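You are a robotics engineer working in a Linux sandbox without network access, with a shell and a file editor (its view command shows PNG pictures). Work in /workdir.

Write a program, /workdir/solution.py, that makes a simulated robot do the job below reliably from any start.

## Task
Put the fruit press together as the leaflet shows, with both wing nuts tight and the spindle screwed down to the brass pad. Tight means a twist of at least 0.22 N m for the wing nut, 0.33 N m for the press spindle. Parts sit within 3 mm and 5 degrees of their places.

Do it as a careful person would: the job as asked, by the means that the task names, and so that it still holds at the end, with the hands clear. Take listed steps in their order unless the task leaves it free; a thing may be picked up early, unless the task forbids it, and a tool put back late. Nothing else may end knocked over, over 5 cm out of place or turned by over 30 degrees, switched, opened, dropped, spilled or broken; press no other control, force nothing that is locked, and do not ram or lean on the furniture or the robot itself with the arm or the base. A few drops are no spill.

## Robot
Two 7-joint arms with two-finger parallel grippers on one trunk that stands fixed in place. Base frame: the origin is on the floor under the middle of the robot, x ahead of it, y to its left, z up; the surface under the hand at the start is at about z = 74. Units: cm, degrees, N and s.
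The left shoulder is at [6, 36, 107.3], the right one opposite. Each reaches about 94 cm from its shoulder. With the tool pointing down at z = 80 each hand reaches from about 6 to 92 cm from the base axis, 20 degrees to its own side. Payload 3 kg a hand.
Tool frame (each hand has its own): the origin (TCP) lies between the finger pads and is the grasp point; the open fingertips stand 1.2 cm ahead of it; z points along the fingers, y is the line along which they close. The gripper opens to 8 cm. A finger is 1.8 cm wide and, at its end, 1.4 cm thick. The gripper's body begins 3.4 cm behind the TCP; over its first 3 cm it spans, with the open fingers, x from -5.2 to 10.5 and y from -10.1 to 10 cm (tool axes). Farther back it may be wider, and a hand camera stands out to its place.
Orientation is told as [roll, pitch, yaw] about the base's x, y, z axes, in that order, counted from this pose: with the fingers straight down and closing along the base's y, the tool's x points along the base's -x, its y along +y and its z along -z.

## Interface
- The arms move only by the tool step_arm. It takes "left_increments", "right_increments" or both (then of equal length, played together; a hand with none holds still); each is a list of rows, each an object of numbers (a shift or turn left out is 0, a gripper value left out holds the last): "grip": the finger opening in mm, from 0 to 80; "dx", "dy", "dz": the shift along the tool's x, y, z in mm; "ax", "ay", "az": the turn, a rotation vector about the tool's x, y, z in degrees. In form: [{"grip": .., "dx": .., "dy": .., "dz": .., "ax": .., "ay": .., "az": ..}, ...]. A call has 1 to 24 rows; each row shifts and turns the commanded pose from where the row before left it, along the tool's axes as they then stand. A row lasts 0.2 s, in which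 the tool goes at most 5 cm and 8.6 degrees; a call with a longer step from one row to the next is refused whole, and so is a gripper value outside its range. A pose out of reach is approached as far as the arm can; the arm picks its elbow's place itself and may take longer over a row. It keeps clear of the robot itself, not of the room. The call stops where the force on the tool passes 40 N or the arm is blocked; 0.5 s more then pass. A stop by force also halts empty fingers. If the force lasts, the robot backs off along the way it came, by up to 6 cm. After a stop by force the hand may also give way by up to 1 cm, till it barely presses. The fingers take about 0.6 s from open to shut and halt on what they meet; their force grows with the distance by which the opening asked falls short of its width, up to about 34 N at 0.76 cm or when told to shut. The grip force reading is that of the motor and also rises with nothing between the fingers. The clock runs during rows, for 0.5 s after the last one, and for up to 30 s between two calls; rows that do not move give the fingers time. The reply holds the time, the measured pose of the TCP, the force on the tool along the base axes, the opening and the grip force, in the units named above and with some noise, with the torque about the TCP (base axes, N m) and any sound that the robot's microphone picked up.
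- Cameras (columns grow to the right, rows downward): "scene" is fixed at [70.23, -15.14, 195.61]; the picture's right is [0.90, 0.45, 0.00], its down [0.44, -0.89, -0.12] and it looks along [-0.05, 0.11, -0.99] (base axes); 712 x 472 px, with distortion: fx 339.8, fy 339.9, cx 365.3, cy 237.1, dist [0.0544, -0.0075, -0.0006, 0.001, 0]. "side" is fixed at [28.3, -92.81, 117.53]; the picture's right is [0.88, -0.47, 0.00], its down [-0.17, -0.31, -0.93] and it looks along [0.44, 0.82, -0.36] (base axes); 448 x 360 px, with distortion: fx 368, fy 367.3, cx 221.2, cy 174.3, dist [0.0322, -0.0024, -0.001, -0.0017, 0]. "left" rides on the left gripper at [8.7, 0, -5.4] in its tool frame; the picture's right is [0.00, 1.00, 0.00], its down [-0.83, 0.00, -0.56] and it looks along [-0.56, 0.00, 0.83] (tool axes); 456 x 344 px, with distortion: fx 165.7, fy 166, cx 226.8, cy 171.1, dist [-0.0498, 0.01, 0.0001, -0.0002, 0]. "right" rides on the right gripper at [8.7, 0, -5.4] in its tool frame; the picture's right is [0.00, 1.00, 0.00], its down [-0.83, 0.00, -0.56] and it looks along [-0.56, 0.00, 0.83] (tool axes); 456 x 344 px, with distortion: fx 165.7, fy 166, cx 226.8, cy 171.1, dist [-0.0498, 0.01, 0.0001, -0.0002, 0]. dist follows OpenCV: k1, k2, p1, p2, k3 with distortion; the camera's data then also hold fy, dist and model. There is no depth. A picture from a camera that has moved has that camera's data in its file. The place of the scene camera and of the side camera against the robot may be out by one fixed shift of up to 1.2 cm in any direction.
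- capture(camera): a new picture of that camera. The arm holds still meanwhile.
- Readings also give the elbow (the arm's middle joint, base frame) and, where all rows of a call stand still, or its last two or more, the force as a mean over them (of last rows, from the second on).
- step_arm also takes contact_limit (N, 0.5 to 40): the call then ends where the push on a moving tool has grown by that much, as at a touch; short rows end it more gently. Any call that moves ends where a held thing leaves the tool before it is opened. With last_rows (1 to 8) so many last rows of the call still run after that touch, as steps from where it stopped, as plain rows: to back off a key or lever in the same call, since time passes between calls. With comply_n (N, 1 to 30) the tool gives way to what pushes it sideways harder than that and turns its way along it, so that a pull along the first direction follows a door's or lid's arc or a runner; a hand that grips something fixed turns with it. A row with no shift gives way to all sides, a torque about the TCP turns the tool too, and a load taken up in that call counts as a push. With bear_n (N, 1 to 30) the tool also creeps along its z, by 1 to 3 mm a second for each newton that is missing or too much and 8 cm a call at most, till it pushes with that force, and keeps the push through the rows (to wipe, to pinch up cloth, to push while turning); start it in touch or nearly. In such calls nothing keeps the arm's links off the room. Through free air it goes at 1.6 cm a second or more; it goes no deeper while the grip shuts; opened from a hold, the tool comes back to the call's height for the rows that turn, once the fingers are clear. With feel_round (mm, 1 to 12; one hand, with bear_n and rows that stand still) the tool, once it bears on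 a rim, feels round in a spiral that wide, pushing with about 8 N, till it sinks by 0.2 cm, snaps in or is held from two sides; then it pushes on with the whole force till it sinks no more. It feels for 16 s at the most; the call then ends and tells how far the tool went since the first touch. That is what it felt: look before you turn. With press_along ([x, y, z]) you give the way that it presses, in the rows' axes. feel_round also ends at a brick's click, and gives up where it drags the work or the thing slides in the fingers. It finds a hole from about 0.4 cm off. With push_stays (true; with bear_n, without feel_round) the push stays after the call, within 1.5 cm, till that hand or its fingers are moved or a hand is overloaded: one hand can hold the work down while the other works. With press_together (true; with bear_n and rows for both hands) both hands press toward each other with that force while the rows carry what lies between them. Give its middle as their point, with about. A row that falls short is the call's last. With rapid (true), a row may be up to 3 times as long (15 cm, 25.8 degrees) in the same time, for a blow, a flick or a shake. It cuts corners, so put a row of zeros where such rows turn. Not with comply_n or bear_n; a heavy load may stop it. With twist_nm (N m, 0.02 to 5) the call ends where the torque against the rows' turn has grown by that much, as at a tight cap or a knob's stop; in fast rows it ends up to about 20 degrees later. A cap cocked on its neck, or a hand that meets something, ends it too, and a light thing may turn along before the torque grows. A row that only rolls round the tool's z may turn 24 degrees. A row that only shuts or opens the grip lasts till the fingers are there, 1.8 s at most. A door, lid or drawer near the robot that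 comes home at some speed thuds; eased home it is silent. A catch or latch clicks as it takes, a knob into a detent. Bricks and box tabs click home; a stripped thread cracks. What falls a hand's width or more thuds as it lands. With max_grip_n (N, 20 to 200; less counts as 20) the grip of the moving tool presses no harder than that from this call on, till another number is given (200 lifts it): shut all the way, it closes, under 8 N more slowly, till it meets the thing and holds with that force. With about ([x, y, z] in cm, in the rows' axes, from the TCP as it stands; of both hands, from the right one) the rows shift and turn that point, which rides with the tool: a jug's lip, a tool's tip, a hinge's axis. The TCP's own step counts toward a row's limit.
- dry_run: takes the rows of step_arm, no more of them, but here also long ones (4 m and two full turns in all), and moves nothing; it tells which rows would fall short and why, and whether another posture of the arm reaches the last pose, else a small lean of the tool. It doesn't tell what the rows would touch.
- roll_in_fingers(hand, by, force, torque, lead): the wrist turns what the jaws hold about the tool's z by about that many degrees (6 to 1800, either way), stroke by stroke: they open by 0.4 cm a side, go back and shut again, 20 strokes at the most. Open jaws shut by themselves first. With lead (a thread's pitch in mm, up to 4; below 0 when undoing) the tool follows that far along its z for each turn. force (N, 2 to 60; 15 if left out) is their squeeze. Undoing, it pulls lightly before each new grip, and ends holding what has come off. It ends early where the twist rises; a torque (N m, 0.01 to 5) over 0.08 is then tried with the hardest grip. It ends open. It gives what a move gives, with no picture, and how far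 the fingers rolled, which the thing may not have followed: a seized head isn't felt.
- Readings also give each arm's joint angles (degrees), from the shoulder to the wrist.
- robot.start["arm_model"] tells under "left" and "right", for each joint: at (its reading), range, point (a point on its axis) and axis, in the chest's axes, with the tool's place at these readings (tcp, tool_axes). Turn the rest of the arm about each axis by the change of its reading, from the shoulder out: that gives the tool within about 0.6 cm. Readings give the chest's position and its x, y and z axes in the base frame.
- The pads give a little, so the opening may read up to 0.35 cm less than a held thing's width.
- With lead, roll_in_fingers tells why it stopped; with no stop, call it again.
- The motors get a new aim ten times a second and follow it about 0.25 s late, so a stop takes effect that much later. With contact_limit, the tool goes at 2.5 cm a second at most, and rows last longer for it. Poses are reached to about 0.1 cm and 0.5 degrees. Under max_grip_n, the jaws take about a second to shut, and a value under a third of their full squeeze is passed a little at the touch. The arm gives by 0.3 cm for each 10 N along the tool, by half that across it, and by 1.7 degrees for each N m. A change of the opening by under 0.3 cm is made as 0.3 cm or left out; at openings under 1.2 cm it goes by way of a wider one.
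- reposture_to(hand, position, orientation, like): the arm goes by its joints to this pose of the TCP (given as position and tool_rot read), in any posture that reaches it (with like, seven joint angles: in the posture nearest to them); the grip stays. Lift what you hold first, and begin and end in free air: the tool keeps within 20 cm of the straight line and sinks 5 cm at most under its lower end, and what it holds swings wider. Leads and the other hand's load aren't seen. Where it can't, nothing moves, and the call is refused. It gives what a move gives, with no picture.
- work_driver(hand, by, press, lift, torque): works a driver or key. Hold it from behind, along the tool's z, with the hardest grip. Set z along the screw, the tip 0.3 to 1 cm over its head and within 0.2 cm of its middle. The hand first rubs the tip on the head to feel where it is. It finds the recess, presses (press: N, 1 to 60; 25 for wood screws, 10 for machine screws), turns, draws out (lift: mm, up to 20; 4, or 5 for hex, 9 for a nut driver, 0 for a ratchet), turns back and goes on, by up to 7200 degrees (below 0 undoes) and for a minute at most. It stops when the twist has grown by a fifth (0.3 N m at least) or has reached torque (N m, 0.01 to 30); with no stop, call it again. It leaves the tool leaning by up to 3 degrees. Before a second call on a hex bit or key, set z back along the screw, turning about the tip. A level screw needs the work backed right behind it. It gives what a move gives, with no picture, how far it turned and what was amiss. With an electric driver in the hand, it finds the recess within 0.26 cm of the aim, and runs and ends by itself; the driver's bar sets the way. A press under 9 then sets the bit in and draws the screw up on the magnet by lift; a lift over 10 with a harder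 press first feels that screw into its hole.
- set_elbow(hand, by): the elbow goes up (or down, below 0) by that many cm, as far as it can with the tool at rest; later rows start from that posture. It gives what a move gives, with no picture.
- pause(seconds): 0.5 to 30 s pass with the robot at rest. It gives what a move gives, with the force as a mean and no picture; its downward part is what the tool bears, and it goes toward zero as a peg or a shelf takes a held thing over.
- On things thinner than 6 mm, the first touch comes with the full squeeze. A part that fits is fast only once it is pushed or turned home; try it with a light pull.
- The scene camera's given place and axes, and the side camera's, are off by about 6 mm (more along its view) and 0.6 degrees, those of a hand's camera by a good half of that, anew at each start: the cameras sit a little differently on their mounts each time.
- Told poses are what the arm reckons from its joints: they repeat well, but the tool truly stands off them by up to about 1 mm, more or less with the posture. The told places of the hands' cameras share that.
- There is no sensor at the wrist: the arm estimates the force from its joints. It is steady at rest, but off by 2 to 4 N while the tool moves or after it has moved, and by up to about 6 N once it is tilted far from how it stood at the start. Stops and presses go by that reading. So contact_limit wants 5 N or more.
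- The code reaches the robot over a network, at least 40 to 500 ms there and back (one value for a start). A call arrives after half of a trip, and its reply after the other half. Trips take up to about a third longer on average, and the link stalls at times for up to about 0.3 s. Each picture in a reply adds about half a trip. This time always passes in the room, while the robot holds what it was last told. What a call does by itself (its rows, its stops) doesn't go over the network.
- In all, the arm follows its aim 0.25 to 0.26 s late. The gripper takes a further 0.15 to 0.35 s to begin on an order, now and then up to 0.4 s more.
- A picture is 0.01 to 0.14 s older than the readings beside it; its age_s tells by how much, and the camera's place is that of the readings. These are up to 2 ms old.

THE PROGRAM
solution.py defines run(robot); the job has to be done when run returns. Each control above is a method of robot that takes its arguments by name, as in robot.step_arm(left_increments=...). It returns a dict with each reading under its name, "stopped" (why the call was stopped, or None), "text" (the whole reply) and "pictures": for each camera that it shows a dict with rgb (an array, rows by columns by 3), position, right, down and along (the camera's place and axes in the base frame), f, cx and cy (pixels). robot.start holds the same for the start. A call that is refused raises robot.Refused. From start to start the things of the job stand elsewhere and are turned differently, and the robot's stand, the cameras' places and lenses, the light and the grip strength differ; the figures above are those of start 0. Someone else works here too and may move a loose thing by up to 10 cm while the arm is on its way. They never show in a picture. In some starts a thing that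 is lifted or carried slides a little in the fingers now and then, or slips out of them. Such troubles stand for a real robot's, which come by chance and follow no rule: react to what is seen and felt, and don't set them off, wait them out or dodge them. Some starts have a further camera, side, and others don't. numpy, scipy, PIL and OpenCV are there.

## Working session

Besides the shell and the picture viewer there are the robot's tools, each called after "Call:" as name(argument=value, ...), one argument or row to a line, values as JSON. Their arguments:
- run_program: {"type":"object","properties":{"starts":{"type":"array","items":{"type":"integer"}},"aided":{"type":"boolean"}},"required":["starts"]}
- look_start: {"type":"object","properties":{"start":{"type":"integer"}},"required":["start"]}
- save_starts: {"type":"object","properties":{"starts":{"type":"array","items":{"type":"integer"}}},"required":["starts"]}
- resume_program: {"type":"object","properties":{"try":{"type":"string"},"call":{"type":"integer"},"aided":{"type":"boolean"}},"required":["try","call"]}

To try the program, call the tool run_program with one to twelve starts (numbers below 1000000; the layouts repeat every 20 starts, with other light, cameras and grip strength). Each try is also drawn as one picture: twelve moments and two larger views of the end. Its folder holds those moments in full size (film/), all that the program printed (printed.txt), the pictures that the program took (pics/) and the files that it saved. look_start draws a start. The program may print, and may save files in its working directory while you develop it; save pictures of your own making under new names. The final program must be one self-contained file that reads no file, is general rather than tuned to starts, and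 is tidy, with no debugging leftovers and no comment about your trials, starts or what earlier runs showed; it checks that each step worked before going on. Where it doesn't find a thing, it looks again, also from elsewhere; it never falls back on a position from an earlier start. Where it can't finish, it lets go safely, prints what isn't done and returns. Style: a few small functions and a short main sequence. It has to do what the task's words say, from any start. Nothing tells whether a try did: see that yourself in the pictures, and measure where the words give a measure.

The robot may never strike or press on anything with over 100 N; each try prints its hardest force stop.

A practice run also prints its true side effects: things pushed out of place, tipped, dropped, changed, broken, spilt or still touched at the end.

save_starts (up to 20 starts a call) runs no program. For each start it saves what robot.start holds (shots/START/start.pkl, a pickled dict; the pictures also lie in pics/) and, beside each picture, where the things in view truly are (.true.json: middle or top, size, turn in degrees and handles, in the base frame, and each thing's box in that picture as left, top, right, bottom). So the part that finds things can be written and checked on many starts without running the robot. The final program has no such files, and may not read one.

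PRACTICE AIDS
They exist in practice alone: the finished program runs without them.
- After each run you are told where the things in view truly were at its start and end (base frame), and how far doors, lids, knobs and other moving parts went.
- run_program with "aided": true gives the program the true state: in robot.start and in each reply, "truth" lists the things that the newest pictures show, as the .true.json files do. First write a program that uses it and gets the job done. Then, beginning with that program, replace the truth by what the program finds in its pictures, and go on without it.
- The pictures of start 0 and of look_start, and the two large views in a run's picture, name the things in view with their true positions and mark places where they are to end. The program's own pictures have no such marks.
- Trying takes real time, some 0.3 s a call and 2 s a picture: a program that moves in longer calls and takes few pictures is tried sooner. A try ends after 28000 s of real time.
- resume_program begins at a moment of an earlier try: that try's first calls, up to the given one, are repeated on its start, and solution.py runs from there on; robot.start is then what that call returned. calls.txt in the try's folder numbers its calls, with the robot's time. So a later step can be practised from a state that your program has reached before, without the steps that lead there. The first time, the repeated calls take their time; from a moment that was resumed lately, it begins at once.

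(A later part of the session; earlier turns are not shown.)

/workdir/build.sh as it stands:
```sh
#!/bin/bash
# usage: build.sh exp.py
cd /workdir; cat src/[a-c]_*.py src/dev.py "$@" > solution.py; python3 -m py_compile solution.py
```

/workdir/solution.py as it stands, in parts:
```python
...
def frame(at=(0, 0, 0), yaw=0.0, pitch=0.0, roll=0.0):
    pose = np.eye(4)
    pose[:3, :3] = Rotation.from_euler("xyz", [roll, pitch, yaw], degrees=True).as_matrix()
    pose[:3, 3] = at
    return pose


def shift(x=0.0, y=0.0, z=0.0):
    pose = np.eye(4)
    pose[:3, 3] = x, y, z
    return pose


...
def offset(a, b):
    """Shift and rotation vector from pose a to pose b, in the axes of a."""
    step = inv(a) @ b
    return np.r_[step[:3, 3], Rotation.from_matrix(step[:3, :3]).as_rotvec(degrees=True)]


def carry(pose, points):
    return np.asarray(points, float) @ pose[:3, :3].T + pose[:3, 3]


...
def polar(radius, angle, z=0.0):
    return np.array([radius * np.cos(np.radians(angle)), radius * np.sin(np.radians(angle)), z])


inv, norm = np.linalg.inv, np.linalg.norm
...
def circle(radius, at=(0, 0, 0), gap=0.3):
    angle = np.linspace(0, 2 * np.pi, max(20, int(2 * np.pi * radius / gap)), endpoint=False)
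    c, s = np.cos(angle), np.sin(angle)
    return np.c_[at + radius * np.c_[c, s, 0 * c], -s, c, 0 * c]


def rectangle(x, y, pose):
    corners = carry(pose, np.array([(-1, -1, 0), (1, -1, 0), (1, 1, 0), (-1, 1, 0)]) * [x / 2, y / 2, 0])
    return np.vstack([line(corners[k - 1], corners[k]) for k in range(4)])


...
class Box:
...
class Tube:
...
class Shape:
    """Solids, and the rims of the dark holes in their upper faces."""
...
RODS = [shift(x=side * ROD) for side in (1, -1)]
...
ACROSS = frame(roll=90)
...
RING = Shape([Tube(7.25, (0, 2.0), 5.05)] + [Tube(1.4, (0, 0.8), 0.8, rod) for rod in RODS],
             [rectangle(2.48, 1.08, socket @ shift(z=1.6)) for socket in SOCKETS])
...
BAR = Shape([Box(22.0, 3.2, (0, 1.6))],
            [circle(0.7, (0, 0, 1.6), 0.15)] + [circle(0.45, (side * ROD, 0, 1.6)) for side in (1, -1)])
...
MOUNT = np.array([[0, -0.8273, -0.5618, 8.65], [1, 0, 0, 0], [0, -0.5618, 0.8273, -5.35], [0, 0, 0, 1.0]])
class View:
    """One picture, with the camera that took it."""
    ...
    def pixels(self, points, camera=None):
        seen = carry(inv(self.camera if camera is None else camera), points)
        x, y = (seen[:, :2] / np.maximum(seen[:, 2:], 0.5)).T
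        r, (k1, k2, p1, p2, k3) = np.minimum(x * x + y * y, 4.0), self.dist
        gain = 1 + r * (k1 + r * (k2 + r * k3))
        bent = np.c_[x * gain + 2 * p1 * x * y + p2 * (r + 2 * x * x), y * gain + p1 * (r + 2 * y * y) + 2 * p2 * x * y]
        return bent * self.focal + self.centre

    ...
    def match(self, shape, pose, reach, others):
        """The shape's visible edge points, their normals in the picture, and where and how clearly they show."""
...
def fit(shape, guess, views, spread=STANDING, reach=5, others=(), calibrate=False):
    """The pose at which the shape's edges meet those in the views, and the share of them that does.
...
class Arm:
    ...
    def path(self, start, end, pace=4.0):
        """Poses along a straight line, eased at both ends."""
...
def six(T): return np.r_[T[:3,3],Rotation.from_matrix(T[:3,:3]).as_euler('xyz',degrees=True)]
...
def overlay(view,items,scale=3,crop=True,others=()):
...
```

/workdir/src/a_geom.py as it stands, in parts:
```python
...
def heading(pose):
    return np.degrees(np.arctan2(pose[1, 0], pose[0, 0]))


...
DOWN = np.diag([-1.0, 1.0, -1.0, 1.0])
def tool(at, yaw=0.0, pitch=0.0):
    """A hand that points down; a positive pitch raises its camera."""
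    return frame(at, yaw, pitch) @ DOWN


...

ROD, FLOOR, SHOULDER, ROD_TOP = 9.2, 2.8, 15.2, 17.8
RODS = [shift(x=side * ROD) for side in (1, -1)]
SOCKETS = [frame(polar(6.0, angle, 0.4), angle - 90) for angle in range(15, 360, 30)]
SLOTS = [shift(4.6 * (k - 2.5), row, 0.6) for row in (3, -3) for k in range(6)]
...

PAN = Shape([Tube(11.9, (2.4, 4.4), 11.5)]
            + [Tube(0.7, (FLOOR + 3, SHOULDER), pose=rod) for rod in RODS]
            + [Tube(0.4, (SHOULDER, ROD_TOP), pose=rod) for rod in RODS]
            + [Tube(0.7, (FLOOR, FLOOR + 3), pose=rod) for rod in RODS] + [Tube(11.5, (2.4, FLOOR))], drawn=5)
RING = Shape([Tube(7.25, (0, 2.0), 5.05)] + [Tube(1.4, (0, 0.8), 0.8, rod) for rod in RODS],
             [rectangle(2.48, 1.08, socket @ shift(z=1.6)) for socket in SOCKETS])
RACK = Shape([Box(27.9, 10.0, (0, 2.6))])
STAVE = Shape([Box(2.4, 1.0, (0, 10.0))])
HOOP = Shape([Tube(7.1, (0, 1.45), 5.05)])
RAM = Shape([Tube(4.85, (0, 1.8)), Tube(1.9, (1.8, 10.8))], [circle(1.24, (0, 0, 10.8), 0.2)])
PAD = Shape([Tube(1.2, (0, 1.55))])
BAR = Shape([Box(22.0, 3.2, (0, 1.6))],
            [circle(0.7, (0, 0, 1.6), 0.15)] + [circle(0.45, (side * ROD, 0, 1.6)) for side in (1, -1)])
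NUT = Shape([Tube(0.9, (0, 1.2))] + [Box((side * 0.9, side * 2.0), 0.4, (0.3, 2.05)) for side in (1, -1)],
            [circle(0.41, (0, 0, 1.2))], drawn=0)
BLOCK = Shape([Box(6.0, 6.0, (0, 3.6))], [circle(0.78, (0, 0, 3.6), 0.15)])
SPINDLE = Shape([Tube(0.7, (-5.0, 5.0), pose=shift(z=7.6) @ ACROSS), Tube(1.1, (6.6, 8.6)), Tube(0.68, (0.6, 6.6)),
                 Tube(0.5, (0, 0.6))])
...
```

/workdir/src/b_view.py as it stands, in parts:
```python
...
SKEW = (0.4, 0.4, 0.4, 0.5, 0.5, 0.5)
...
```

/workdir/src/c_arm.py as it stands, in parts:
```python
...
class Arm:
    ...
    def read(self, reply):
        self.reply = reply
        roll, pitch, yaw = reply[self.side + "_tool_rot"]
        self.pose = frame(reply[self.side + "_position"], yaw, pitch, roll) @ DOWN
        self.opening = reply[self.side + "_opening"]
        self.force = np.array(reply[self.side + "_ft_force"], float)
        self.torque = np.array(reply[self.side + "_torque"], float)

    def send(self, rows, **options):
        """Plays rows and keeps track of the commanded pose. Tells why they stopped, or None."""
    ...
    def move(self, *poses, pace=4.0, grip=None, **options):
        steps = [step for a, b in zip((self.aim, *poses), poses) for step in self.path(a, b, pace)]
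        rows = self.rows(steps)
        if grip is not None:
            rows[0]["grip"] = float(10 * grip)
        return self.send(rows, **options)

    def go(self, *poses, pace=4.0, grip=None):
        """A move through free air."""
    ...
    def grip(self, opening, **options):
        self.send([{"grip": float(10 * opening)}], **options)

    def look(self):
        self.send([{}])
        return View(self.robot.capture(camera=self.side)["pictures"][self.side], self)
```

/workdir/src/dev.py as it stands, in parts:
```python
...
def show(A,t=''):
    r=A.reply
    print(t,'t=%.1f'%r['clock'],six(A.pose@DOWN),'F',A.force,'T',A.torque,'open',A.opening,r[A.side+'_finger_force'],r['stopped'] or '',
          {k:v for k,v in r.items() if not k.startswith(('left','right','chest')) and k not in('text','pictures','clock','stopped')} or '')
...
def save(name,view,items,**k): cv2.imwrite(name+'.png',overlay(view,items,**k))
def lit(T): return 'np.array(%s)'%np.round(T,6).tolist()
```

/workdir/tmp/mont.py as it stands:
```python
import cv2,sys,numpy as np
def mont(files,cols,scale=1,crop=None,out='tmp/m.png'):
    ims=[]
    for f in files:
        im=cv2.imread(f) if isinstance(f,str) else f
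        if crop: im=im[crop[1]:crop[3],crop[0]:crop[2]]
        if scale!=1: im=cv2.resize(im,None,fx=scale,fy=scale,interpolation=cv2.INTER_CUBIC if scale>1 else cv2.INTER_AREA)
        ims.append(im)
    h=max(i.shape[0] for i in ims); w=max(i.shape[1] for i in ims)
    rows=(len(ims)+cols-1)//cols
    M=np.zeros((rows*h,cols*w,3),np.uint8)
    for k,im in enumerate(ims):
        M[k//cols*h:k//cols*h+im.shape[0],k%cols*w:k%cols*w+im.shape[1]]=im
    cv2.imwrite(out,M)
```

View /workdir/tmp/a.png

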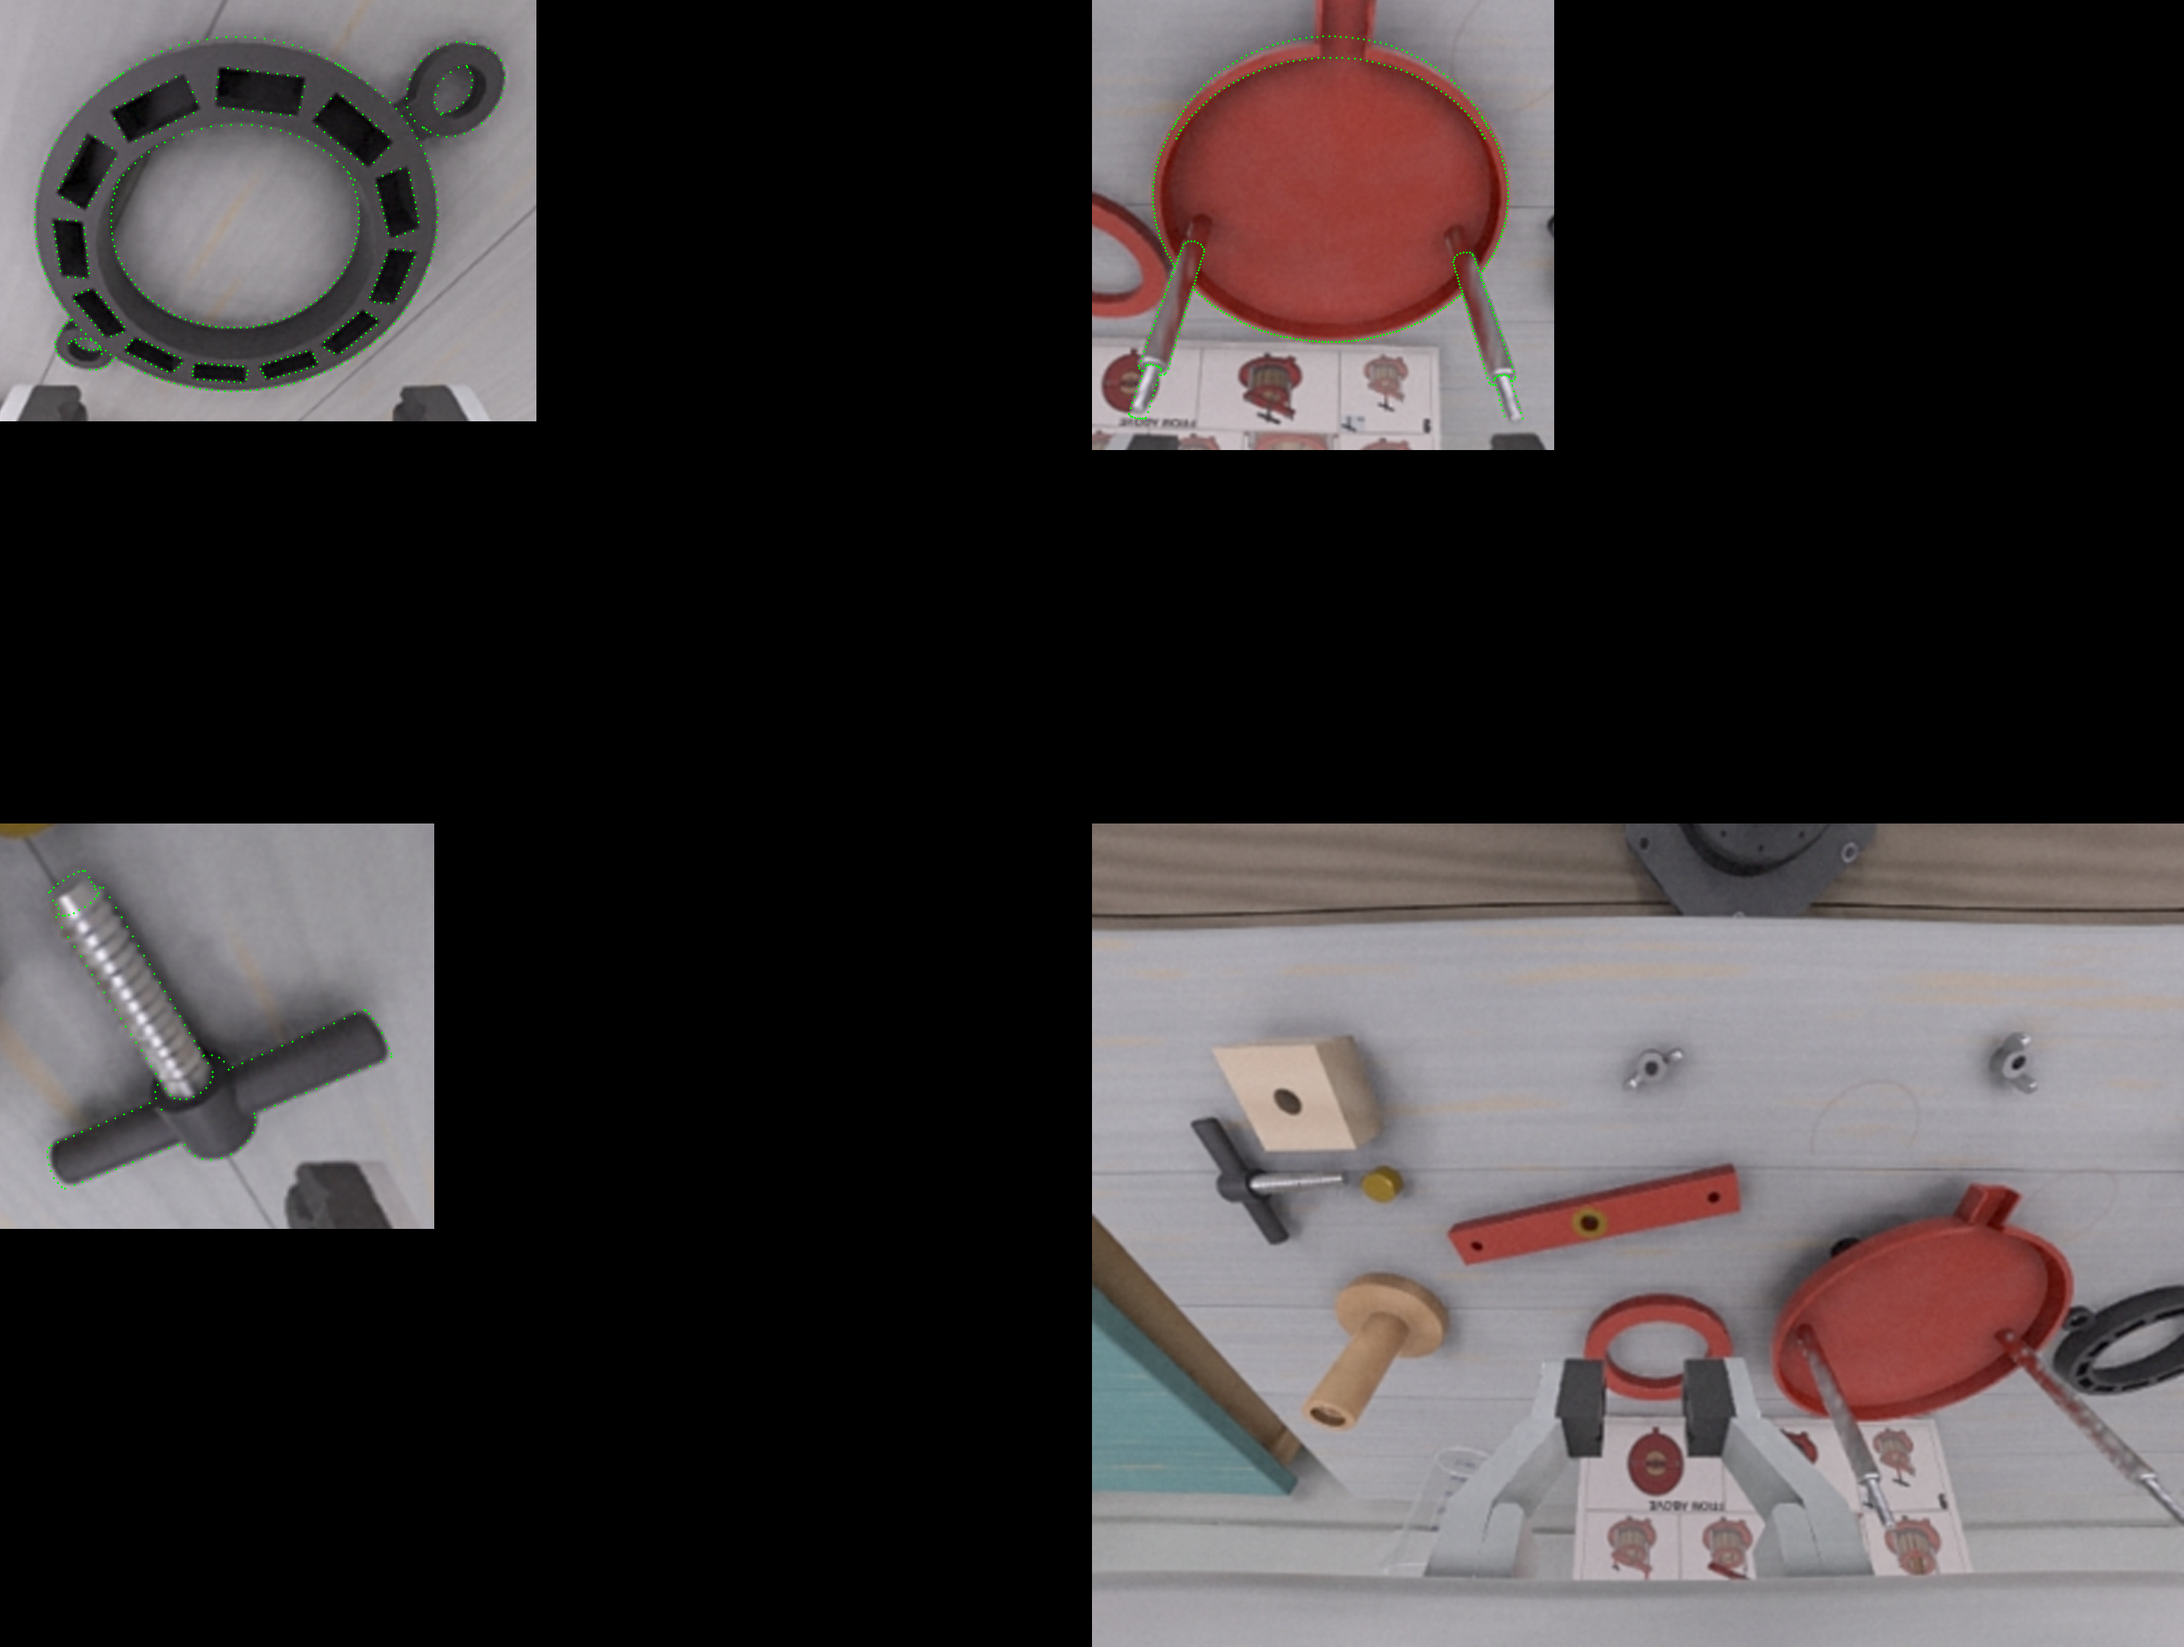

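```bash
cd /workdir; cat > tmp/t0.py <<'E'
class FA: pass
S=pickle.load(open('runs/003_start16/S.pkl','rb'))
A={h:FA() for h in('left','right')}
def V(i):
    s=S[i];a=A[s['hand']];a.pose=np.eye(4);a.pose[:3,3],a.pose[:3,:3]=s['pose'];a.opening=s['last'][s['hand']+'_opening']
    if not hasattr(a,'skew'): a.skew=np.eye(4)
    return View(s,a)
W=[V(i) for i in range(len(S))]
import sys; sys.path.insert(0,'tmp'); from mont import mont
def dims(make,d,pose,views,spread,keys=None,n=3):
    "fit dimensions by scanning the residual"
    d=dict(d)
    for it in range(n):
        pose,q=fit(make(d),pose,views,spread,reach=2)
        for k in keys or d:
            best=[]
            for s in np.linspace(-1,1,9)*(0.3/2.5**it):
                sh=make({**d,k:d[k]+s});c=0;m=0
                for v in views:
                    P,nn,f,w=v.match(sh,pose,2,());e=((v.pixels(carry(pose,P))-f)*nn).sum(1);c+=(w*np.exp(-(e/.6)**2)).sum();m+=w.sum()
                best.append((c/m,s))
            d[k]+=max(best)[1]
    print({k:round(float(v),2) for k,v in d.items()},six(pose),q);return d,pose
E
cat > tmp/t1.py <<'E'
for w in(W[:15],W[15:]): print(np.mean([offset(MOUNT,inv(v.hand)@v.told) for v in w],0),np.std([offset(MOUNT,inv(v.hand)@v.told) for v in w],0))
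p,q=fit(RING,frame((60.5,31.3,74),-109),W[:6],reach=7,calibrate=True,spread=(1,1,.01,0,0,5));print(six(p),q,offset(np.eye(4),A['left'].skew))
b,q=fit(BAR,frame((45,-23.5,74),102),W[27:31],reach=7,calibrate=True,spread=(1,1,.01,0,0,5));print(six(b),q,offset(np.eye(4),A['right'].skew))
FL=(1,1,.01,0,0,5)
dims(lambda d:Shape([Tube(d['ro'],(0,d['h']),d['ri'])]+[Tube(d['re'],(0,d['he']),d['rh'],rod) for rod in RODS],[rectangle(d['w'],d['t'],frame(polar(d['rs'],a,d['h']),a-90)) for a in range(15,360,30)]),dict(ro=7.25,ri=5.05,h=2,re=1.4,he=.8,rh=.8,w=2.48,t=1.08,rs=6),p,W[:6],FL)
mk=lambda d:Shape([Tube(d['ro'],(d['z0'],d['z1']),d['ri'])]+[Tube(d['r1'],(6,d['zs']),pose=rod) for rod in RODS]+[Tube(d['r2'],(d['zs'],d['zt']),pose=rod) for rod in RODS]+[Tube(11.5,(2.7,2.8))],drawn=5)
d,p2=dims(mk,dict(ro=11.9,z0=2.8,z1=4.4,ri=11.5,r1=.7,r2=.4,zs=15.2,zt=17.8),frame((55.56,3.37,74),-93.3),W[11:20],FL)
dims(lambda d:Shape([Box(d['L'],d['W'],(0,d['h']))],[circle(d['rn'],(0,0,d['h']),.15)]+[circle(d['rh'],(s*d['re'],0,d['h'])) for s in(1,-1)]),dict(L=22,W=3.2,h=1.6,rn=.7,rh=.45,re=9.2),b,W[27:31],FL)
dims(lambda d:Shape([Tube(d['ro'],(0,d['h']),d['ri'])]),dict(ro=7.1,ri=5.05,h=1.45),frame((60.9,-18.1,74)),W[20:23],FL)
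dims(lambda d:Shape([Tube(d['rd'],(0,d['hd'])),Tube(d['rs'],(d['hd'],d['h']))],[circle(d['rr'],(0,0,d['h']),.2)]),dict(rd=4.85,hd=1.8,rs=1.9,h=10.8,rr=1.24),frame((56.1,-42.7,74)),W[23:27],FL)
dims(lambda d:Shape([Tube(d['r'],(0,d['h']))]),dict(r=1.2,h=1.55),frame((42.3,-38.76,74)),W[31:35],FL)
dims(lambda d:Shape([Box(d['w'],d['w'],(0,d['h']))],[circle(d['r'],(0,0,d['h']),.15)]),dict(w=6,h=3.6,r=.78),frame((35.47,-40.55,74)),W[31:35],FL)
mk2=lambda d:Shape([Tube(d['rb'],(-d['L'],d['L']),pose=shift(z=7.6)@ACROSS),Tube(d['rh'],(d['h0'],d['h1'])),Tube(d['rs'],(d['t']+.6,d['h0'])),Tube(d['rt'],(d['t'],d['t']+.6))])
d2,sp=dims(mk2,dict(rb=.7,L=5,rh=1.1,h0=6.6,h1=8.6,rs=.68,t=0.1,rt=.5),frame((41.7,-41.4,74.6),-88,86.5),W[31:35],(1,1,1,5,5,5))
print(carry(sp,[(0,0,d2['t']),(0,5,7.6),(0,-5,7.6)]))
mont([overlay(W[31],[(mk2(d2),sp)],4),overlay(W[32],[(mk2(d2),sp)],4),overlay(W[34],[(mk2(d2),sp)],4)],3,1,None,'tmp/a.png')
E
./build.sh tmp/t0.py tmp/t1.py; time python3 solution.py
```

```text
[ 0.    0.01 -0.06 -0.03 -0.07  0.08] [0.03 0.02 0.01 0.03 0.04 0.03]
[-0.03 -0.07  0.03 -0.02 -0.08  0.09] [0.02 0.02 0.03 0.03 0.05 0.03]
[  60.27   31.11   74.04    0.      0.   -111.28] 0.9435702658708627 [-0.27  0.01  0.32  0.05 -0.36  0.26]
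[ 45.2  -23.72  73.99   0.     0.   103.23] 0.9160545645330536 [-0.17 -0.11 -0.03 -0.21 -0.11  0.04]
{'ro': 7.24, 'ri': 5.08, 'h': 2.0, 're': 1.4, 'he': 0.79, 'rh': 0.8, 'w': 2.49, 't': 1.08, 'rs': 6.0} [  60.27   31.11   74.04    0.      0.   -111.28] 0.9447304253589813
{'ro': 12.02, 'z0': 2.33, 'z1': 4.35, 'ri': 11.49, 'r1': 0.74, 'r2': 0.72, 'zs': 15.15, 'zt': 18.1} [ 55.59   3.29  74.     0.     0.   -92.99] 0.748314606741573
{'L': 22.04, 'W': 3.18, 'h': 1.6, 'rn': 0.23, 'rh': 0.49, 're': 9.23} [ 45.2  -23.72  73.98   0.     0.   103.22] 0.8582333696837514
{'ro': 7.17, 'ri': 5.05, 'h': 1.41} [ 60.85 -18.21  74.01   0.     0.     0.01] 0.8648648648648649
{'rd': 4.79, 'hd': 1.75, 'rs': 1.89, 'h': 10.8, 'rr': 1.25} [ 56.03 -42.78  73.99   0.     0.     0.  ] 0.8735498839907193
{'r': 1.18, 'h': 1.59} [ 42.3  -38.73  74.     0.     0.     0.  ] 0.8382352941176471
{'w': 5.97, 'h': 3.6, 'r': 0.8} [ 35.44 -40.51  73.98   0.     0.    -0.16] 0.8093306288032455
{'rb': 0.73, 'L': 4.91, 'rh': 1.19, 'h0': 6.48, 'h1': 8.6, 'rs': 0.62, 't': 0.05, 'rt': 0.5} [ 41.83 -41.44  74.58  -1.51  84.7  -90.  ] 0.7779433681073026
[[ 41.83 -41.5   74.59]
 [ 47.03 -48.88  75.27]
 [ 37.03 -49.14  75.3 ]]
real	1m12.184s
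user	1m11.907s
sys	0m0.456s
```

View /workdir/tmp/a.png

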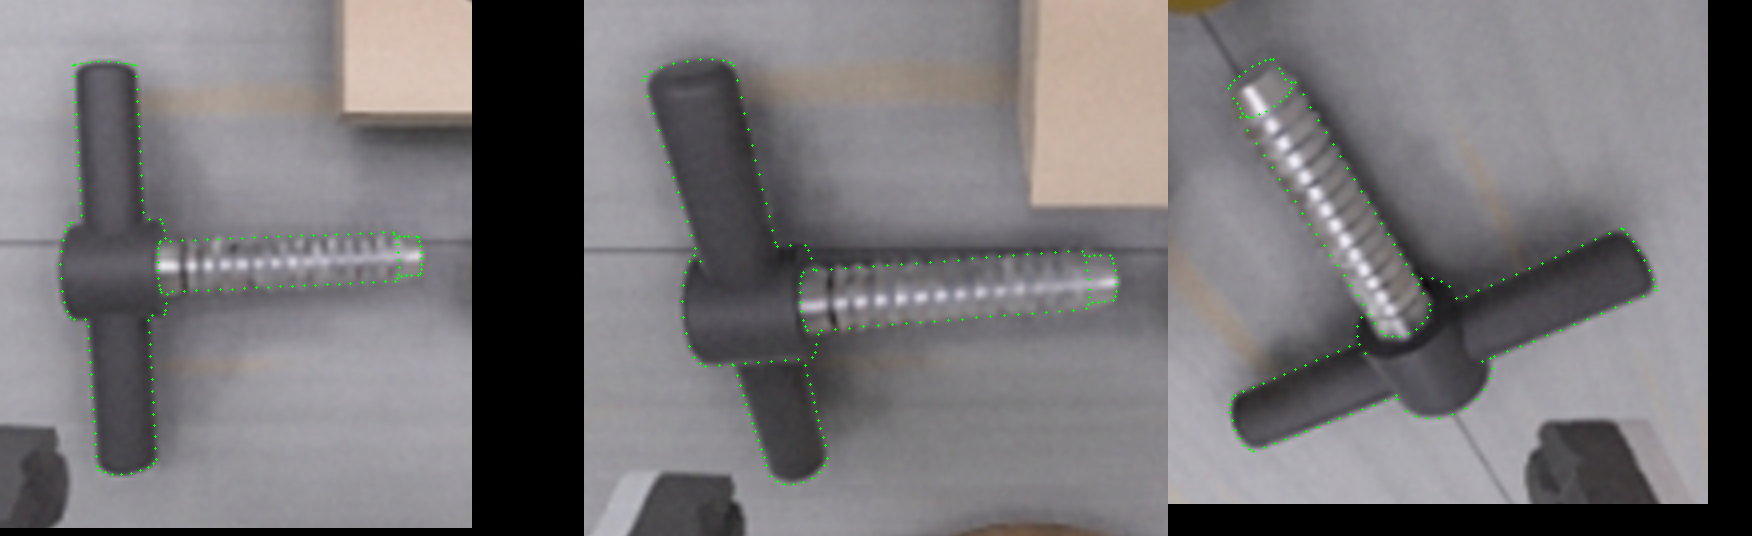

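```bash
cd /workdir; python3 - <<'E'
import re
s=open('src/a_geom.py').read()
s=s.replace('Tube(11.9, (2.4, 4.4), 11.5)','Tube(11.97, (2.5, 4.38), 11.5)').replace('Tube(7.25, (0, 2.0), 5.05)','Tube(7.24, (0, 2.0), 5.08)')
s=s.replace('Tube(7.1, (0, 1.45), 5.05)','Tube(7.14, (0, 1.43), 5.05)').replace('Tube(4.85, (0, 1.8))','Tube(4.81, (0, 1.78))').replace('Tube(1.2, (0, 1.55))','Tube(1.19, (0, 1.58))')
s=s.replace('circle(0.78, (0, 0, 3.6)','circle(0.8, (0, 0, 3.6)').replace('circle(0.45, (side','circle(0.47, (side')
s=s.replace('Tube(0.7, (-5.0, 5.0), pose=shift(z=7.6) @ ACROSS), Tube(1.1, (6.6, 8.6)), Tube(0.68, (0.6, 6.6))','Tube(0.72, (-4.93, 4.93), pose=shift(z=7.55) @ ACROSS), Tube(1.19, (6.5, 8.57)), Tube(0.66, (0.6, 6.5))')
open('src/a_geom.py','w').write(s)
E
cat >> src/dev.py <<'E'
def facing(at,dist,yaw,pitch):
    T=tool((0,0,0),yaw,pitch); c=T@MOUNT
    return shift(*(np.array(at)-c[:3,2]*dist-c[:3,3]))@T
def views(A,at,specs,minz=0):
    out=[]
    for d,y,p in specs:
        T=facing(at,d,y,p);T[2,3]=max(T[2,3],minz);A.go(T);out.append(A.look())
    return out
def up(T,h): return shift(z=h)@T
E
cat > tmp/e1.py <<'E'
def run(robot):
    L=Arm(robot,'left');R=Arm(robot,'right')
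    R.go(tool((45,-35,105)))
    L.go(tool((60,31,100)))
    V=views(L,(60.3,31.1,76),((19,0,30),(15,-100,0),(15,60,0),(14,0,-20)),79)
    ring,q=fit(RING,frame((60.5,31.3,74),-109),V,reach=7,calibrate=True);print(six(ring),q,offset(np.eye(4),L.skew))
    L.go(tool((55,25,100)))
    V=views(L,(55,3.4,86),((22,0,-10),(22,-60,10),(22,-120,10)),96)
    pan,q=fit(PAN,frame((55.3,3.3,74),-91),V);print(six(pan),q)
    g=tool((0,-6.15,1.5),0,0)
    print(six(ring@g@DOWN),six(pan@g@DOWN))
    L.go(up(ring@g,20),up(ring@g,3),grip=4.5)
    L.go(ring@g); show(L,'at')
    L.grip(0); show(L,'shut')
    L.go(up(ring@g,3),pace=1); v=L.look(); show(L,'lift')
    p,q=fit(RING,L.pose@inv(g),[v],spread=(.5,.5,.5,4,4,4));held=inv(L.pose)@p;print('held',offset(inv(g),held),q);save('held',v,[(RING,p)],scale=2,crop=False)
    L.go(up(ring@g,20),pace=2)
    for h in (ROD_TOP+.6,SHOULDER+.4):
        L.go(pan@shift(z=h)@inv(held),pace=2);v=L.look();show(L,'hover')
        p,q=fit(RING,L.pose@held,[v],spread=(.5,.5,.5,4,4,4),others=[(PAN,pan)]);held=inv(L.pose)@p;print('held',offset(inv(g),held),q)
        p2,q=fit(PAN,pan,[v],others=[(RING,p)],reach=3);print('pan',offset(pan,p2),q,'rel',offset(pan,p));save('hover%d'%h,v,[(RING,p),(PAN,pan)],scale=2,crop=False)
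    for h in (SHOULDER-1,SHOULDER-6,FLOOR+.5,FLOOR-.6):
        s=L.move(pan@shift(z=h)@inv(held),pace=1,contact_limit=10);show(L,'down');print(offset(pan,L.pose@held))
        if s:break
    print(L.reply['text'])
    L.send([{},{}]);show(L,'still')
    L.send([dict(dz=-3)]);show(L,'up 3mm')
    L.grip(3.6);show(L,'open')
    L.go(up(L.aim,18));v=L.look()
    p,q=fit(RING,pan@shift(z=FLOOR),[v],spread=(.5,.5,.5,4,4,4),others=[(PAN,pan)]);print('seated',offset(pan,p),q)
    print('SKEW=',lit(L.skew));print('PANP=',lit(pan));print('RINGP=',lit(p))
E
./build.sh tmp/e1.py
```

```text
(no output)
```

Call:
run_program(
  starts=[16],
)

```text
start 16: the program ran to its end; ended at 64 s after 47 calls; force stops 0; side effects: none; picture: runs/005_start16/film.png
truly, at the start (base frame, cm): press pan middle [54.5, 3.4, 82.9], turned -93.0 degrees; socket ring middle [60.3, 31.1, 75.0], turned -111.0 degrees; oak stave middle [33.5, 47.3, 79.6], turned -95.0 degrees; oak stave middle [33.1, 42.7, 79.6], turned -95.0 degrees; oak stave middle [32.7, 38.2, 79.6], turned -95.0 degrees; oak stave middle [32.2, 33.6, 79.6], turned -95.0 degrees; oak stave middle [31.8, 29.0, 79.6], turned -95.0 degrees; oak stave middle [31.4, 24.4, 79.6], turned -95.0 degrees; oak stave middle [39.5, 46.8, 79.6], turned -95.0 degrees; oak stave middle [39.1, 42.2, 79.6], turned -95.0 degrees; oak stave middle [38.6, 37.6, 79.6], turned -95.0 degrees; oak stave middle [38.2, 33.0, 79.6], turned -95.0 degrees; oak stave middle [37.8, 28.5, 79.6], turned -95.0 degrees; oak stave middle [37.4, 23.9, 79.6], turned -95.0 degrees; top hoop middle [60.9, -18.1, 74.7], turned -177.0 degrees; beech ram middle [56.1, -42.7, 79.4], turned 171.0 degrees
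truly, at the end (base frame, cm): press pan middle [54.5, 3.4, 82.9], turned -93.0 degrees; socket ring middle [55.6, 3.3, 78.0], turned -93.0 degrees; oak stave middle [33.5, 47.3, 79.6], turned -95.0 degrees; oak stave middle [33.1, 42.7, 79.6], turned -95.0 degrees; oak stave middle [32.7, 38.2, 79.6], turned -95.0 degrees; oak stave middle [32.2, 33.6, 79.6], turned -95.0 degrees; oak stave middle [31.8, 29.0, 79.6], turned -95.0 degrees; oak stave middle [31.4, 24.4, 79.6], turned -95.0 degrees; oak stave middle [39.5, 46.8, 79.6], turned -95.0 degrees; oak stave middle [39.1, 42.2, 79.6], turned -95.0 degrees; oak stave middle [38.6, 37.6, 79.6], turned -95.0 degrees; oak stave middle [38.2, 33.0, 79.6], turned -95.0 degrees; oak stave middle [37.8, 28.5, 79.6], turned -95.0 degrees; oak stave middle [37.4, 23.9, 79.6], turned -95.0 degrees; top hoop middle [60.9, -18.1, 74.7], turned -177.0 degrees; beech ram middle [56.1, -42.7, 79.4], turned 171.0 degrees
1 -2.1] T [-0.06  0.13  0.  ] open 2.19 25.6  
[ 0.05 -0.04  9.24 -0.01 -0.06 -0.13]
down t=57.2 [ 49.52   3.61  78.9    0.1   -0.1  -92.6 ] F [-1.7  1.  -2.5] T [-0.13 -0.05  0.04] open 2.19 26.4  
[ 0.04 -0.    3.4   0.09 -0.06 -0.03]
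down t=58.4 [ 49.49   3.61  78.49   0.1   -0.1  -92.6 ] F [-0.8  0.1 -1.8] T [-0.08  0.07  0.06] open 2.19 26.2 stopped in row 3 (left hand): the force on the tool changed by as much as was asked; the commanded pose now lies on the row's line, as far along as the tool got {'stopped in row 3 (left hand)': "the force on the tool changed by as much as was asked; the commanded pose now lies on the row's line, as far along as the tool got"}
[ 0.05 -0.03  2.99  0.09 -0.06 -0.03]
clock: 58.4
left_position: [49.49, 3.61, 78.49]
left_tool_rot: [0.1, -0.1, -92.6]
left_ft_force: [-0.8, 0.1, -1.8]
left_torque: [-0.08, 0.07, 0.06]
left_opening: 2.19
left_finger_force: 26.2
left_joint angles: [9.1, 32.1, 24.9, 126.3, -29.4, 27.0, -35.5]
left_elbow: [28.29, 28.89, 130.09]
right_position: [45.0, -34.97, 104.99]
right_tool_rot: [0.0, 0.0, -0.1]
right_ft_force: [0.2, 1.3, -1.5]
right_torque: [-0.11, -0.08, 0.01]
right_opening: 8.0
right_finger_force: 0.1
right_joint angles: [3.0, -26.4, -1.5, 148.7, -0.8, 57.6, 2.2]
right_elbow: [-0.58, -36.6, 139.29]
left joints allow a turn about the tool's z of: [190.0, -210.0]
chest position: [0.01, 0.01, 107.3]
chest axes: [[1.0, 0.0, 0.0], [0.0, 1.0, 0.0], [0.0, 0.0, 1.0]]
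stopped in row 3 (left hand): the force on the tool changed by as much as was asked; the commanded pose now lies on the row's line, as far along as the tool got
still t=59.4 [ 49.5    3.62  78.49   0.    -0.1  -92.6 ] F [-0.9  0.1 -1.9] T [-0.06  0.05  0.03] open 2.19 26.0  
up 3mm t=60.1 [ 49.5    3.62  78.75   0.    -0.1  -92.7 ] F [-1.6  0.3 -2.9] T [-0.03 -0.06 -0.01] open 2.19 25.9  
open t=61.3 [ 49.51   3.6   78.79   0.1   -0.1  -92.6 ] F [-0.5  1.9 -1.1] T [-0.25 -0.13 -0.01] open 3.58 0.0  
seated [ 0.03 -0.05  3.02 -0.07  0.24 -0.11] 0.9637931034482758
SKEW= np.array([[0.999998, -8e-06, -0.002206, -0.339295], [5e-06, 0.999999, -0.001361, 0.019806], [0.002206, 0.001361, 0.999997, 0.319607], [0.0, 0.0, 0.0, 1.0]])
PANP= np.array([[-0.050134, 0.998742, 0.0, 55.597923], [-0.998742, -0.050134, 0.0, 3.38095], [0.0, 0.0, 1.0, 74.054632], [0.0, 0.0, 0.0, 1.0]])
RINGP= np.array([[-0.051993, 0.998647, 0.001016, 55.544901], [-0.998638, -0.051988, -0.004318, 3.350819], [-0.004259, -0.001239, 0.99999, 77.077427], [0.0, 0.0, 0.0, 1.0]])
```

```bash
cd /workdir; head -20 runs/005_start16/printed.txt | cut -c1-200; tail -3 runs/005_start16/calls.txt; python3 -c "
import sys; sys.path.insert(0,'tmp')
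from mont import *
mont(['runs/005_start16/%s.png'%n for n in('hover18','hover15')],2,.85,None,'tmp/a.png')"
```

```text
[  60.28   31.12   74.05    0.      0.   -110.95] 0.9486343253159397 [-0.34  0.02  0.32  0.08 -0.13  0.  ]
[ 55.6    3.38  74.05   0.     0.   -92.87] 0.7775510204081633
[  54.53   33.32   75.55    0.      0.   -110.95] [ 49.46   3.69  75.55   0.     0.   -92.87]
at t=36.7 [  54.49   33.27   75.49    0.     -0.1  -111.  ] F [-1.4  0.4  0.5] T [ 0.01 -0.37 -0.08] open 4.5 0.1  
shut t=38.4 [  54.5    33.29   75.5     0.      0.   -110.9 ] F [-1.5  0.6  0.4] T [-0.04 -0.34 -0.04] open 2.19 26.0  
lift t=40.7 [  54.53   33.3    78.52   -0.2     0.   -111.  ] F [-0.3  0.8 -3.6] T [-0.06 -0.06 -0.06] open 2.19 25.6  
held [-0.   -0.04  0.05 -0.   -0.02 -0.23] 0.9305555555555556
hover t=48.1 [ 49.45   3.66  94.    -0.1    0.   -92.8 ] F [ 1.1 -0.5 -3. ] T [ 0.01  0.17 -0.02] open 2.19 25.8  
held [-0.02 -0.04  0.01 -0.    0.02 -0.3 ] 0.9236111111111112
pan [ 0.01 -0.03  0.04  0.    0.    0.74] 0.7310606060606061 rel [ 0.01 -0.05 18.44 -0.1   0.02 -0.23]
hover t=50.3 [ 49.49   3.64  91.21  -0.1    0.   -92.8 ] F [-0.8  0.2 -2.8] T [-0.05 -0.09  0.16] open 2.19 25.9  
held [-0.01 -0.07  0.05 -0.01  0.04 -0.31] 0.9265734265734266
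pan [ 0.01 -0.04  0.01  0.    0.    0.64] 0.7535545023696683 rel [ 0.03 -0.04 15.69 -0.11  0.04 -0.23]
down t=51.8 [ 49.47   3.64  89.8   -0.1    0.   -92.8 ] F [ 0.3 -0.2 -2.8] T [-0.04  0.11  0.13] open 2.19 26.1  
[ 0.04 -0.06 14.28 -0.11  0.04 -0.23]
down t=54.3 [ 49.49   3.62  84.75   0.    -0.1  -92.7 ] F [-0.2  0.1 -2.1] T [-0.06  0.13  0.  ] open 2.19 25.6  
[ 0.05 -0.04  9.24 -0.01 -0.06 -0.13]
down t=57.2 [ 49.52   3.61  78.9    0.1   -0.1  -92.6 ] F [-1.7  1.  -2.5] T [-0.13 -0.05  0.04] open 2.19 26.4  
[ 0.04 -0.    3.4   0.09 -0.06 -0.03]
down t=58.4 [ 49.49   3.61  78.49   0.1   -0.1  -92.6 ] F [-0.8  0.1 -1.8] T [-0.08  0.07  0.06] open 2.19 26.2 stopped in row 3 (left hand): the force on the tool changed by as much as was asked; the
45 63.0 s step_arm
46 63.8 s step_arm
47 63.8 s capture
```

View /workdir/tmp/a.png

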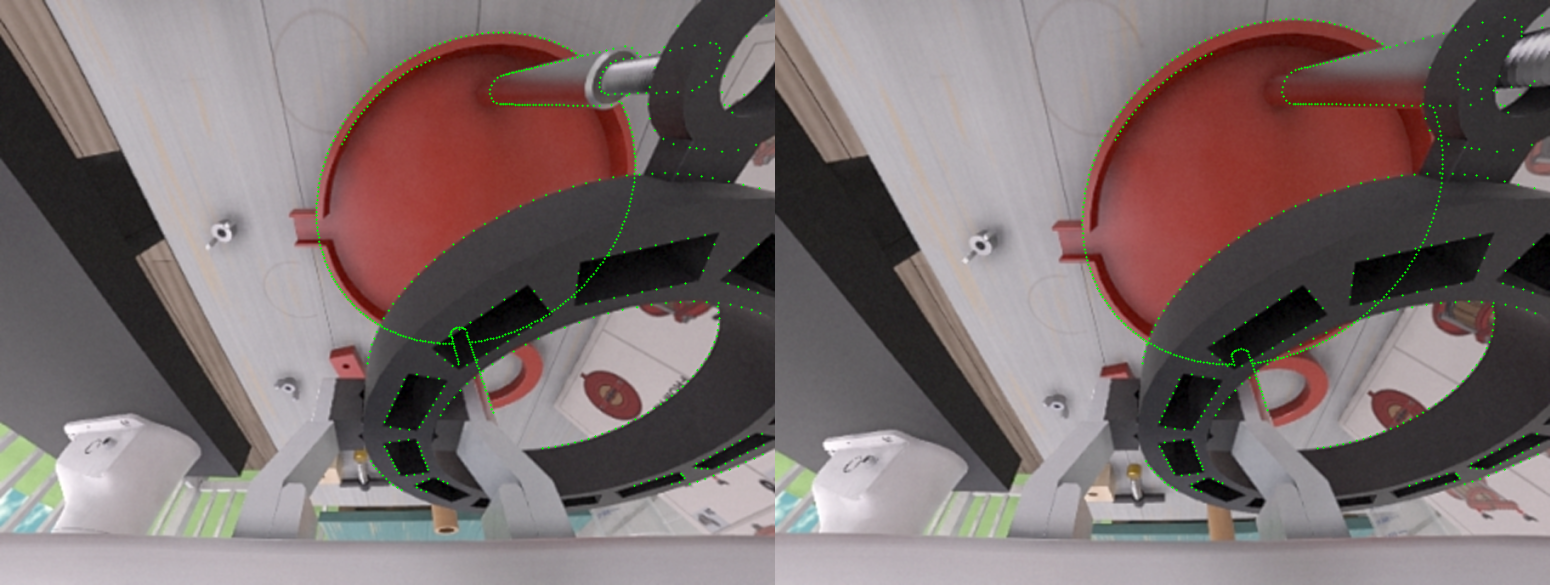

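```bash
cd /workdir; sed -i 's/9.2, 2.8, 15.2, 17.8/9.2, 3.0, 15.2, 17.8/' src/a_geom.py; grep -E '^(SKEW|PANP|RINGP)=' runs/005_start16/printed.txt > tmp/st5.py
cat > tmp/e2.py <<'E'
def run(robot):
    L=Arm(robot,'left');L.skew=SKEW;pan=PANP
    ring=frame(RINGP[:3,3],heading(RINGP))
    FULL=Shape(RACK.solids+[Box(2.4,1,(0,10),s) for s in SLOTS])
    V=views(L,(35.4,35.6,82),((18,-90,10),))
    rack,q=fit(FULL,frame((35.4,35.6,74),-95.5),V);print(six(rack),q);save('rack',V[0],[(FULL,rack)])
    g=tool((0,0,9.7),0,0)
    st=rack@SLOTS[5]
    L.go(up(st@g,4),grip=2.6);L.go(st@g);L.grip(0);show(L,'shut')
    L.go(up(st@g,4),pace=1);L.go(up(st@g,19))
    held=inv(g)
    sock=ring@SOCKETS[8];print(six(sock@g@DOWN))
    L.go(up(sock@g,16),pace=3);L.go(up(sock@g,2.0),pace=2)
    def see(name=None):
        v=L.look()
        p,q=fit(STAVE,L.pose@held,[v],spread=(.3,.2,.03,1,2,1),reach=4)
        r,q2=fit(RING,ring,[v],spread=(.3,.3,.1,0,0,2),reach=3,others=[(STAVE,p),(PAN,pan)])
        print('   held',offset(held,inv(L.pose)@p),round(q,2),'ring',offset(ring,r),round(q2,2),'rel',offset(r@SOCKETS[8],p))
        if name: save(name,v,[(STAVE,p),(RING,r)],scale=4)
        return p,r
    p,r=see('hover');held=inv(L.pose)@p;sock=r@SOCKETS[8]
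    for dx,dy in((0,0),(.06,0),(-.06,0),(0,.06),(0,-.06),(.12,0),(-.12,0),(0,.12),(0,-.12),(.1,.1),(.18,0),(0,.18),(0,0)):
        L.go(sock@shift(dx,dy,1.9)@inv(held))
        s=L.move(sock@shift(dx,dy,0.8)@inv(held),pace=.3,contact_limit=7)
        print((dx,dy),offset(sock,L.pose@held),L.force,'STOP' if s else '')
        see('c%d_%d'%(dx*100,dy*100))
        L.go(sock@shift(dx,dy,2.4)@inv(held))
    L.go(sock@shift(0,0,1.9)@inv(held))
    s=L.move(sock@shift(0,0,-.6)@inv(held),pace=.3,contact_limit=7)
    print(offset(sock,L.pose@held),L.force,'STOP' if s else '');see()
    L.grip(2.4);L.go(up(L.aim,3));v=L.look()
    p,q=fit(STAVE,sock,[v],spread=(.1,.1,.3,3,3,3),reach=4,others=[(RING,r)]);print('standing',offset(sock,p),q);save('stand',v,[(STAVE,p)],scale=4)
    print('RACKP=',lit(rack))
E
./build.sh tmp/st5.py tmp/e2.py
```

```text
(no output)
```

Call:
resume_program(
  try="runs/005_start16",
  call=47,
)

```text
start 16: the program crashed; ended at 67 s after 3 calls; force stops 0; side effects: none; picture: runs/006_start16/film.png
truly, at the start (base frame, cm): press pan middle [54.5, 3.4, 82.9], turned -93.0 degrees; socket ring middle [60.3, 31.1, 75.0], turned -111.0 degrees; oak stave middle [33.5, 47.3, 79.6], turned -95.0 degrees; oak stave middle [33.1, 42.7, 79.6], turned -95.0 degrees; oak stave middle [32.7, 38.2, 79.6], turned -95.0 degrees; oak stave middle [32.2, 33.6, 79.6], turned -95.0 degrees; oak stave middle [31.8, 29.0, 79.6], turned -95.0 degrees; oak stave middle [31.4, 24.4, 79.6], turned -95.0 degrees; oak stave middle [39.5, 46.8, 79.6], turned -95.0 degrees; oak stave middle [39.1, 42.2, 79.6], turned -95.0 degrees; oak stave middle [38.6, 37.6, 79.6], turned -95.0 degrees; oak stave middle [38.2, 33.0, 79.6], turned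 -95.0 degrees; oak stave middle [37.8, 28.5, 79.6], turned -95.0 degrees; oak stave middle [37.4, 23.9, 79.6], turned -95.0 degrees; top hoop middle [60.9, -18.1, 74.7], turned -177.0 degrees; beech ram middle [56.1, -42.7, 79.4], turned 171.0 degrees
truly, at the end (base frame, cm): press pan middle [54.5, 3.4, 82.9], turned -93.0 degrees; socket ring middle [55.6, 3.3, 78.0], turned -93.0 degrees; oak stave middle [33.5, 47.3, 79.6], turned -95.0 degrees; oak stave middle [33.1, 42.7, 79.6], turned -95.0 degrees; oak stave middle [32.7, 38.2, 79.6], turned -95.0 degrees; oak stave middle [32.2, 33.6, 79.6], turned -95.0 degrees; oak stave middle [31.8, 29.0, 79.6], turned -95.0 degrees; oak stave middle [31.4, 24.4, 79.6], turned -95.0 degrees; oak stave middle [39.5, 46.8, 79.6], turned -95.0 degrees; oak stave middle [39.1, 42.2, 79.6], turned -95.0 degrees; oak stave middle [38.6, 37.6, 79.6], turned -95.0 degrees; oak stave middle [38.2, 33.0, 79.6], turned -95.0 degrees; oak stave middle [37.8, 28.5, 79.6], turned -95.0 degrees; oak stave middle [37.4, 23.9, 79.6], turned -95.0 degrees; top hoop middle [60.9, -18.1, 74.7], turned -177.0 degrees; beech ram middle [56.1, -42.7, 79.4], turned 171.0 degrees
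Traceback (most recent call last):
  File "solution.py", line 481, in run
    rack,q=fit(FULL,frame((35.4,35.6,74),-95.5),V);print(six(rack),q);save('rack',V[0],[(FULL,rack)])
           ~~~^^^^^^^^^^^^^^^^^^^^^^^^^^^^^^^^^^^^
  File "solution.py", line 334, in fit
    spread = np.r_[spread, np.multiply(SKEW, calibrate)].astype(float)
             ~~~~~^^^^^^^^^^^^^^^^^^^^^^^^^^^^^^^^^^^^^^
ValueError: all the input arrays must have same number of dimensions, but the array at index 0 has 1 dimension(s) and the array at index 1 has 2 dimension(s)
```

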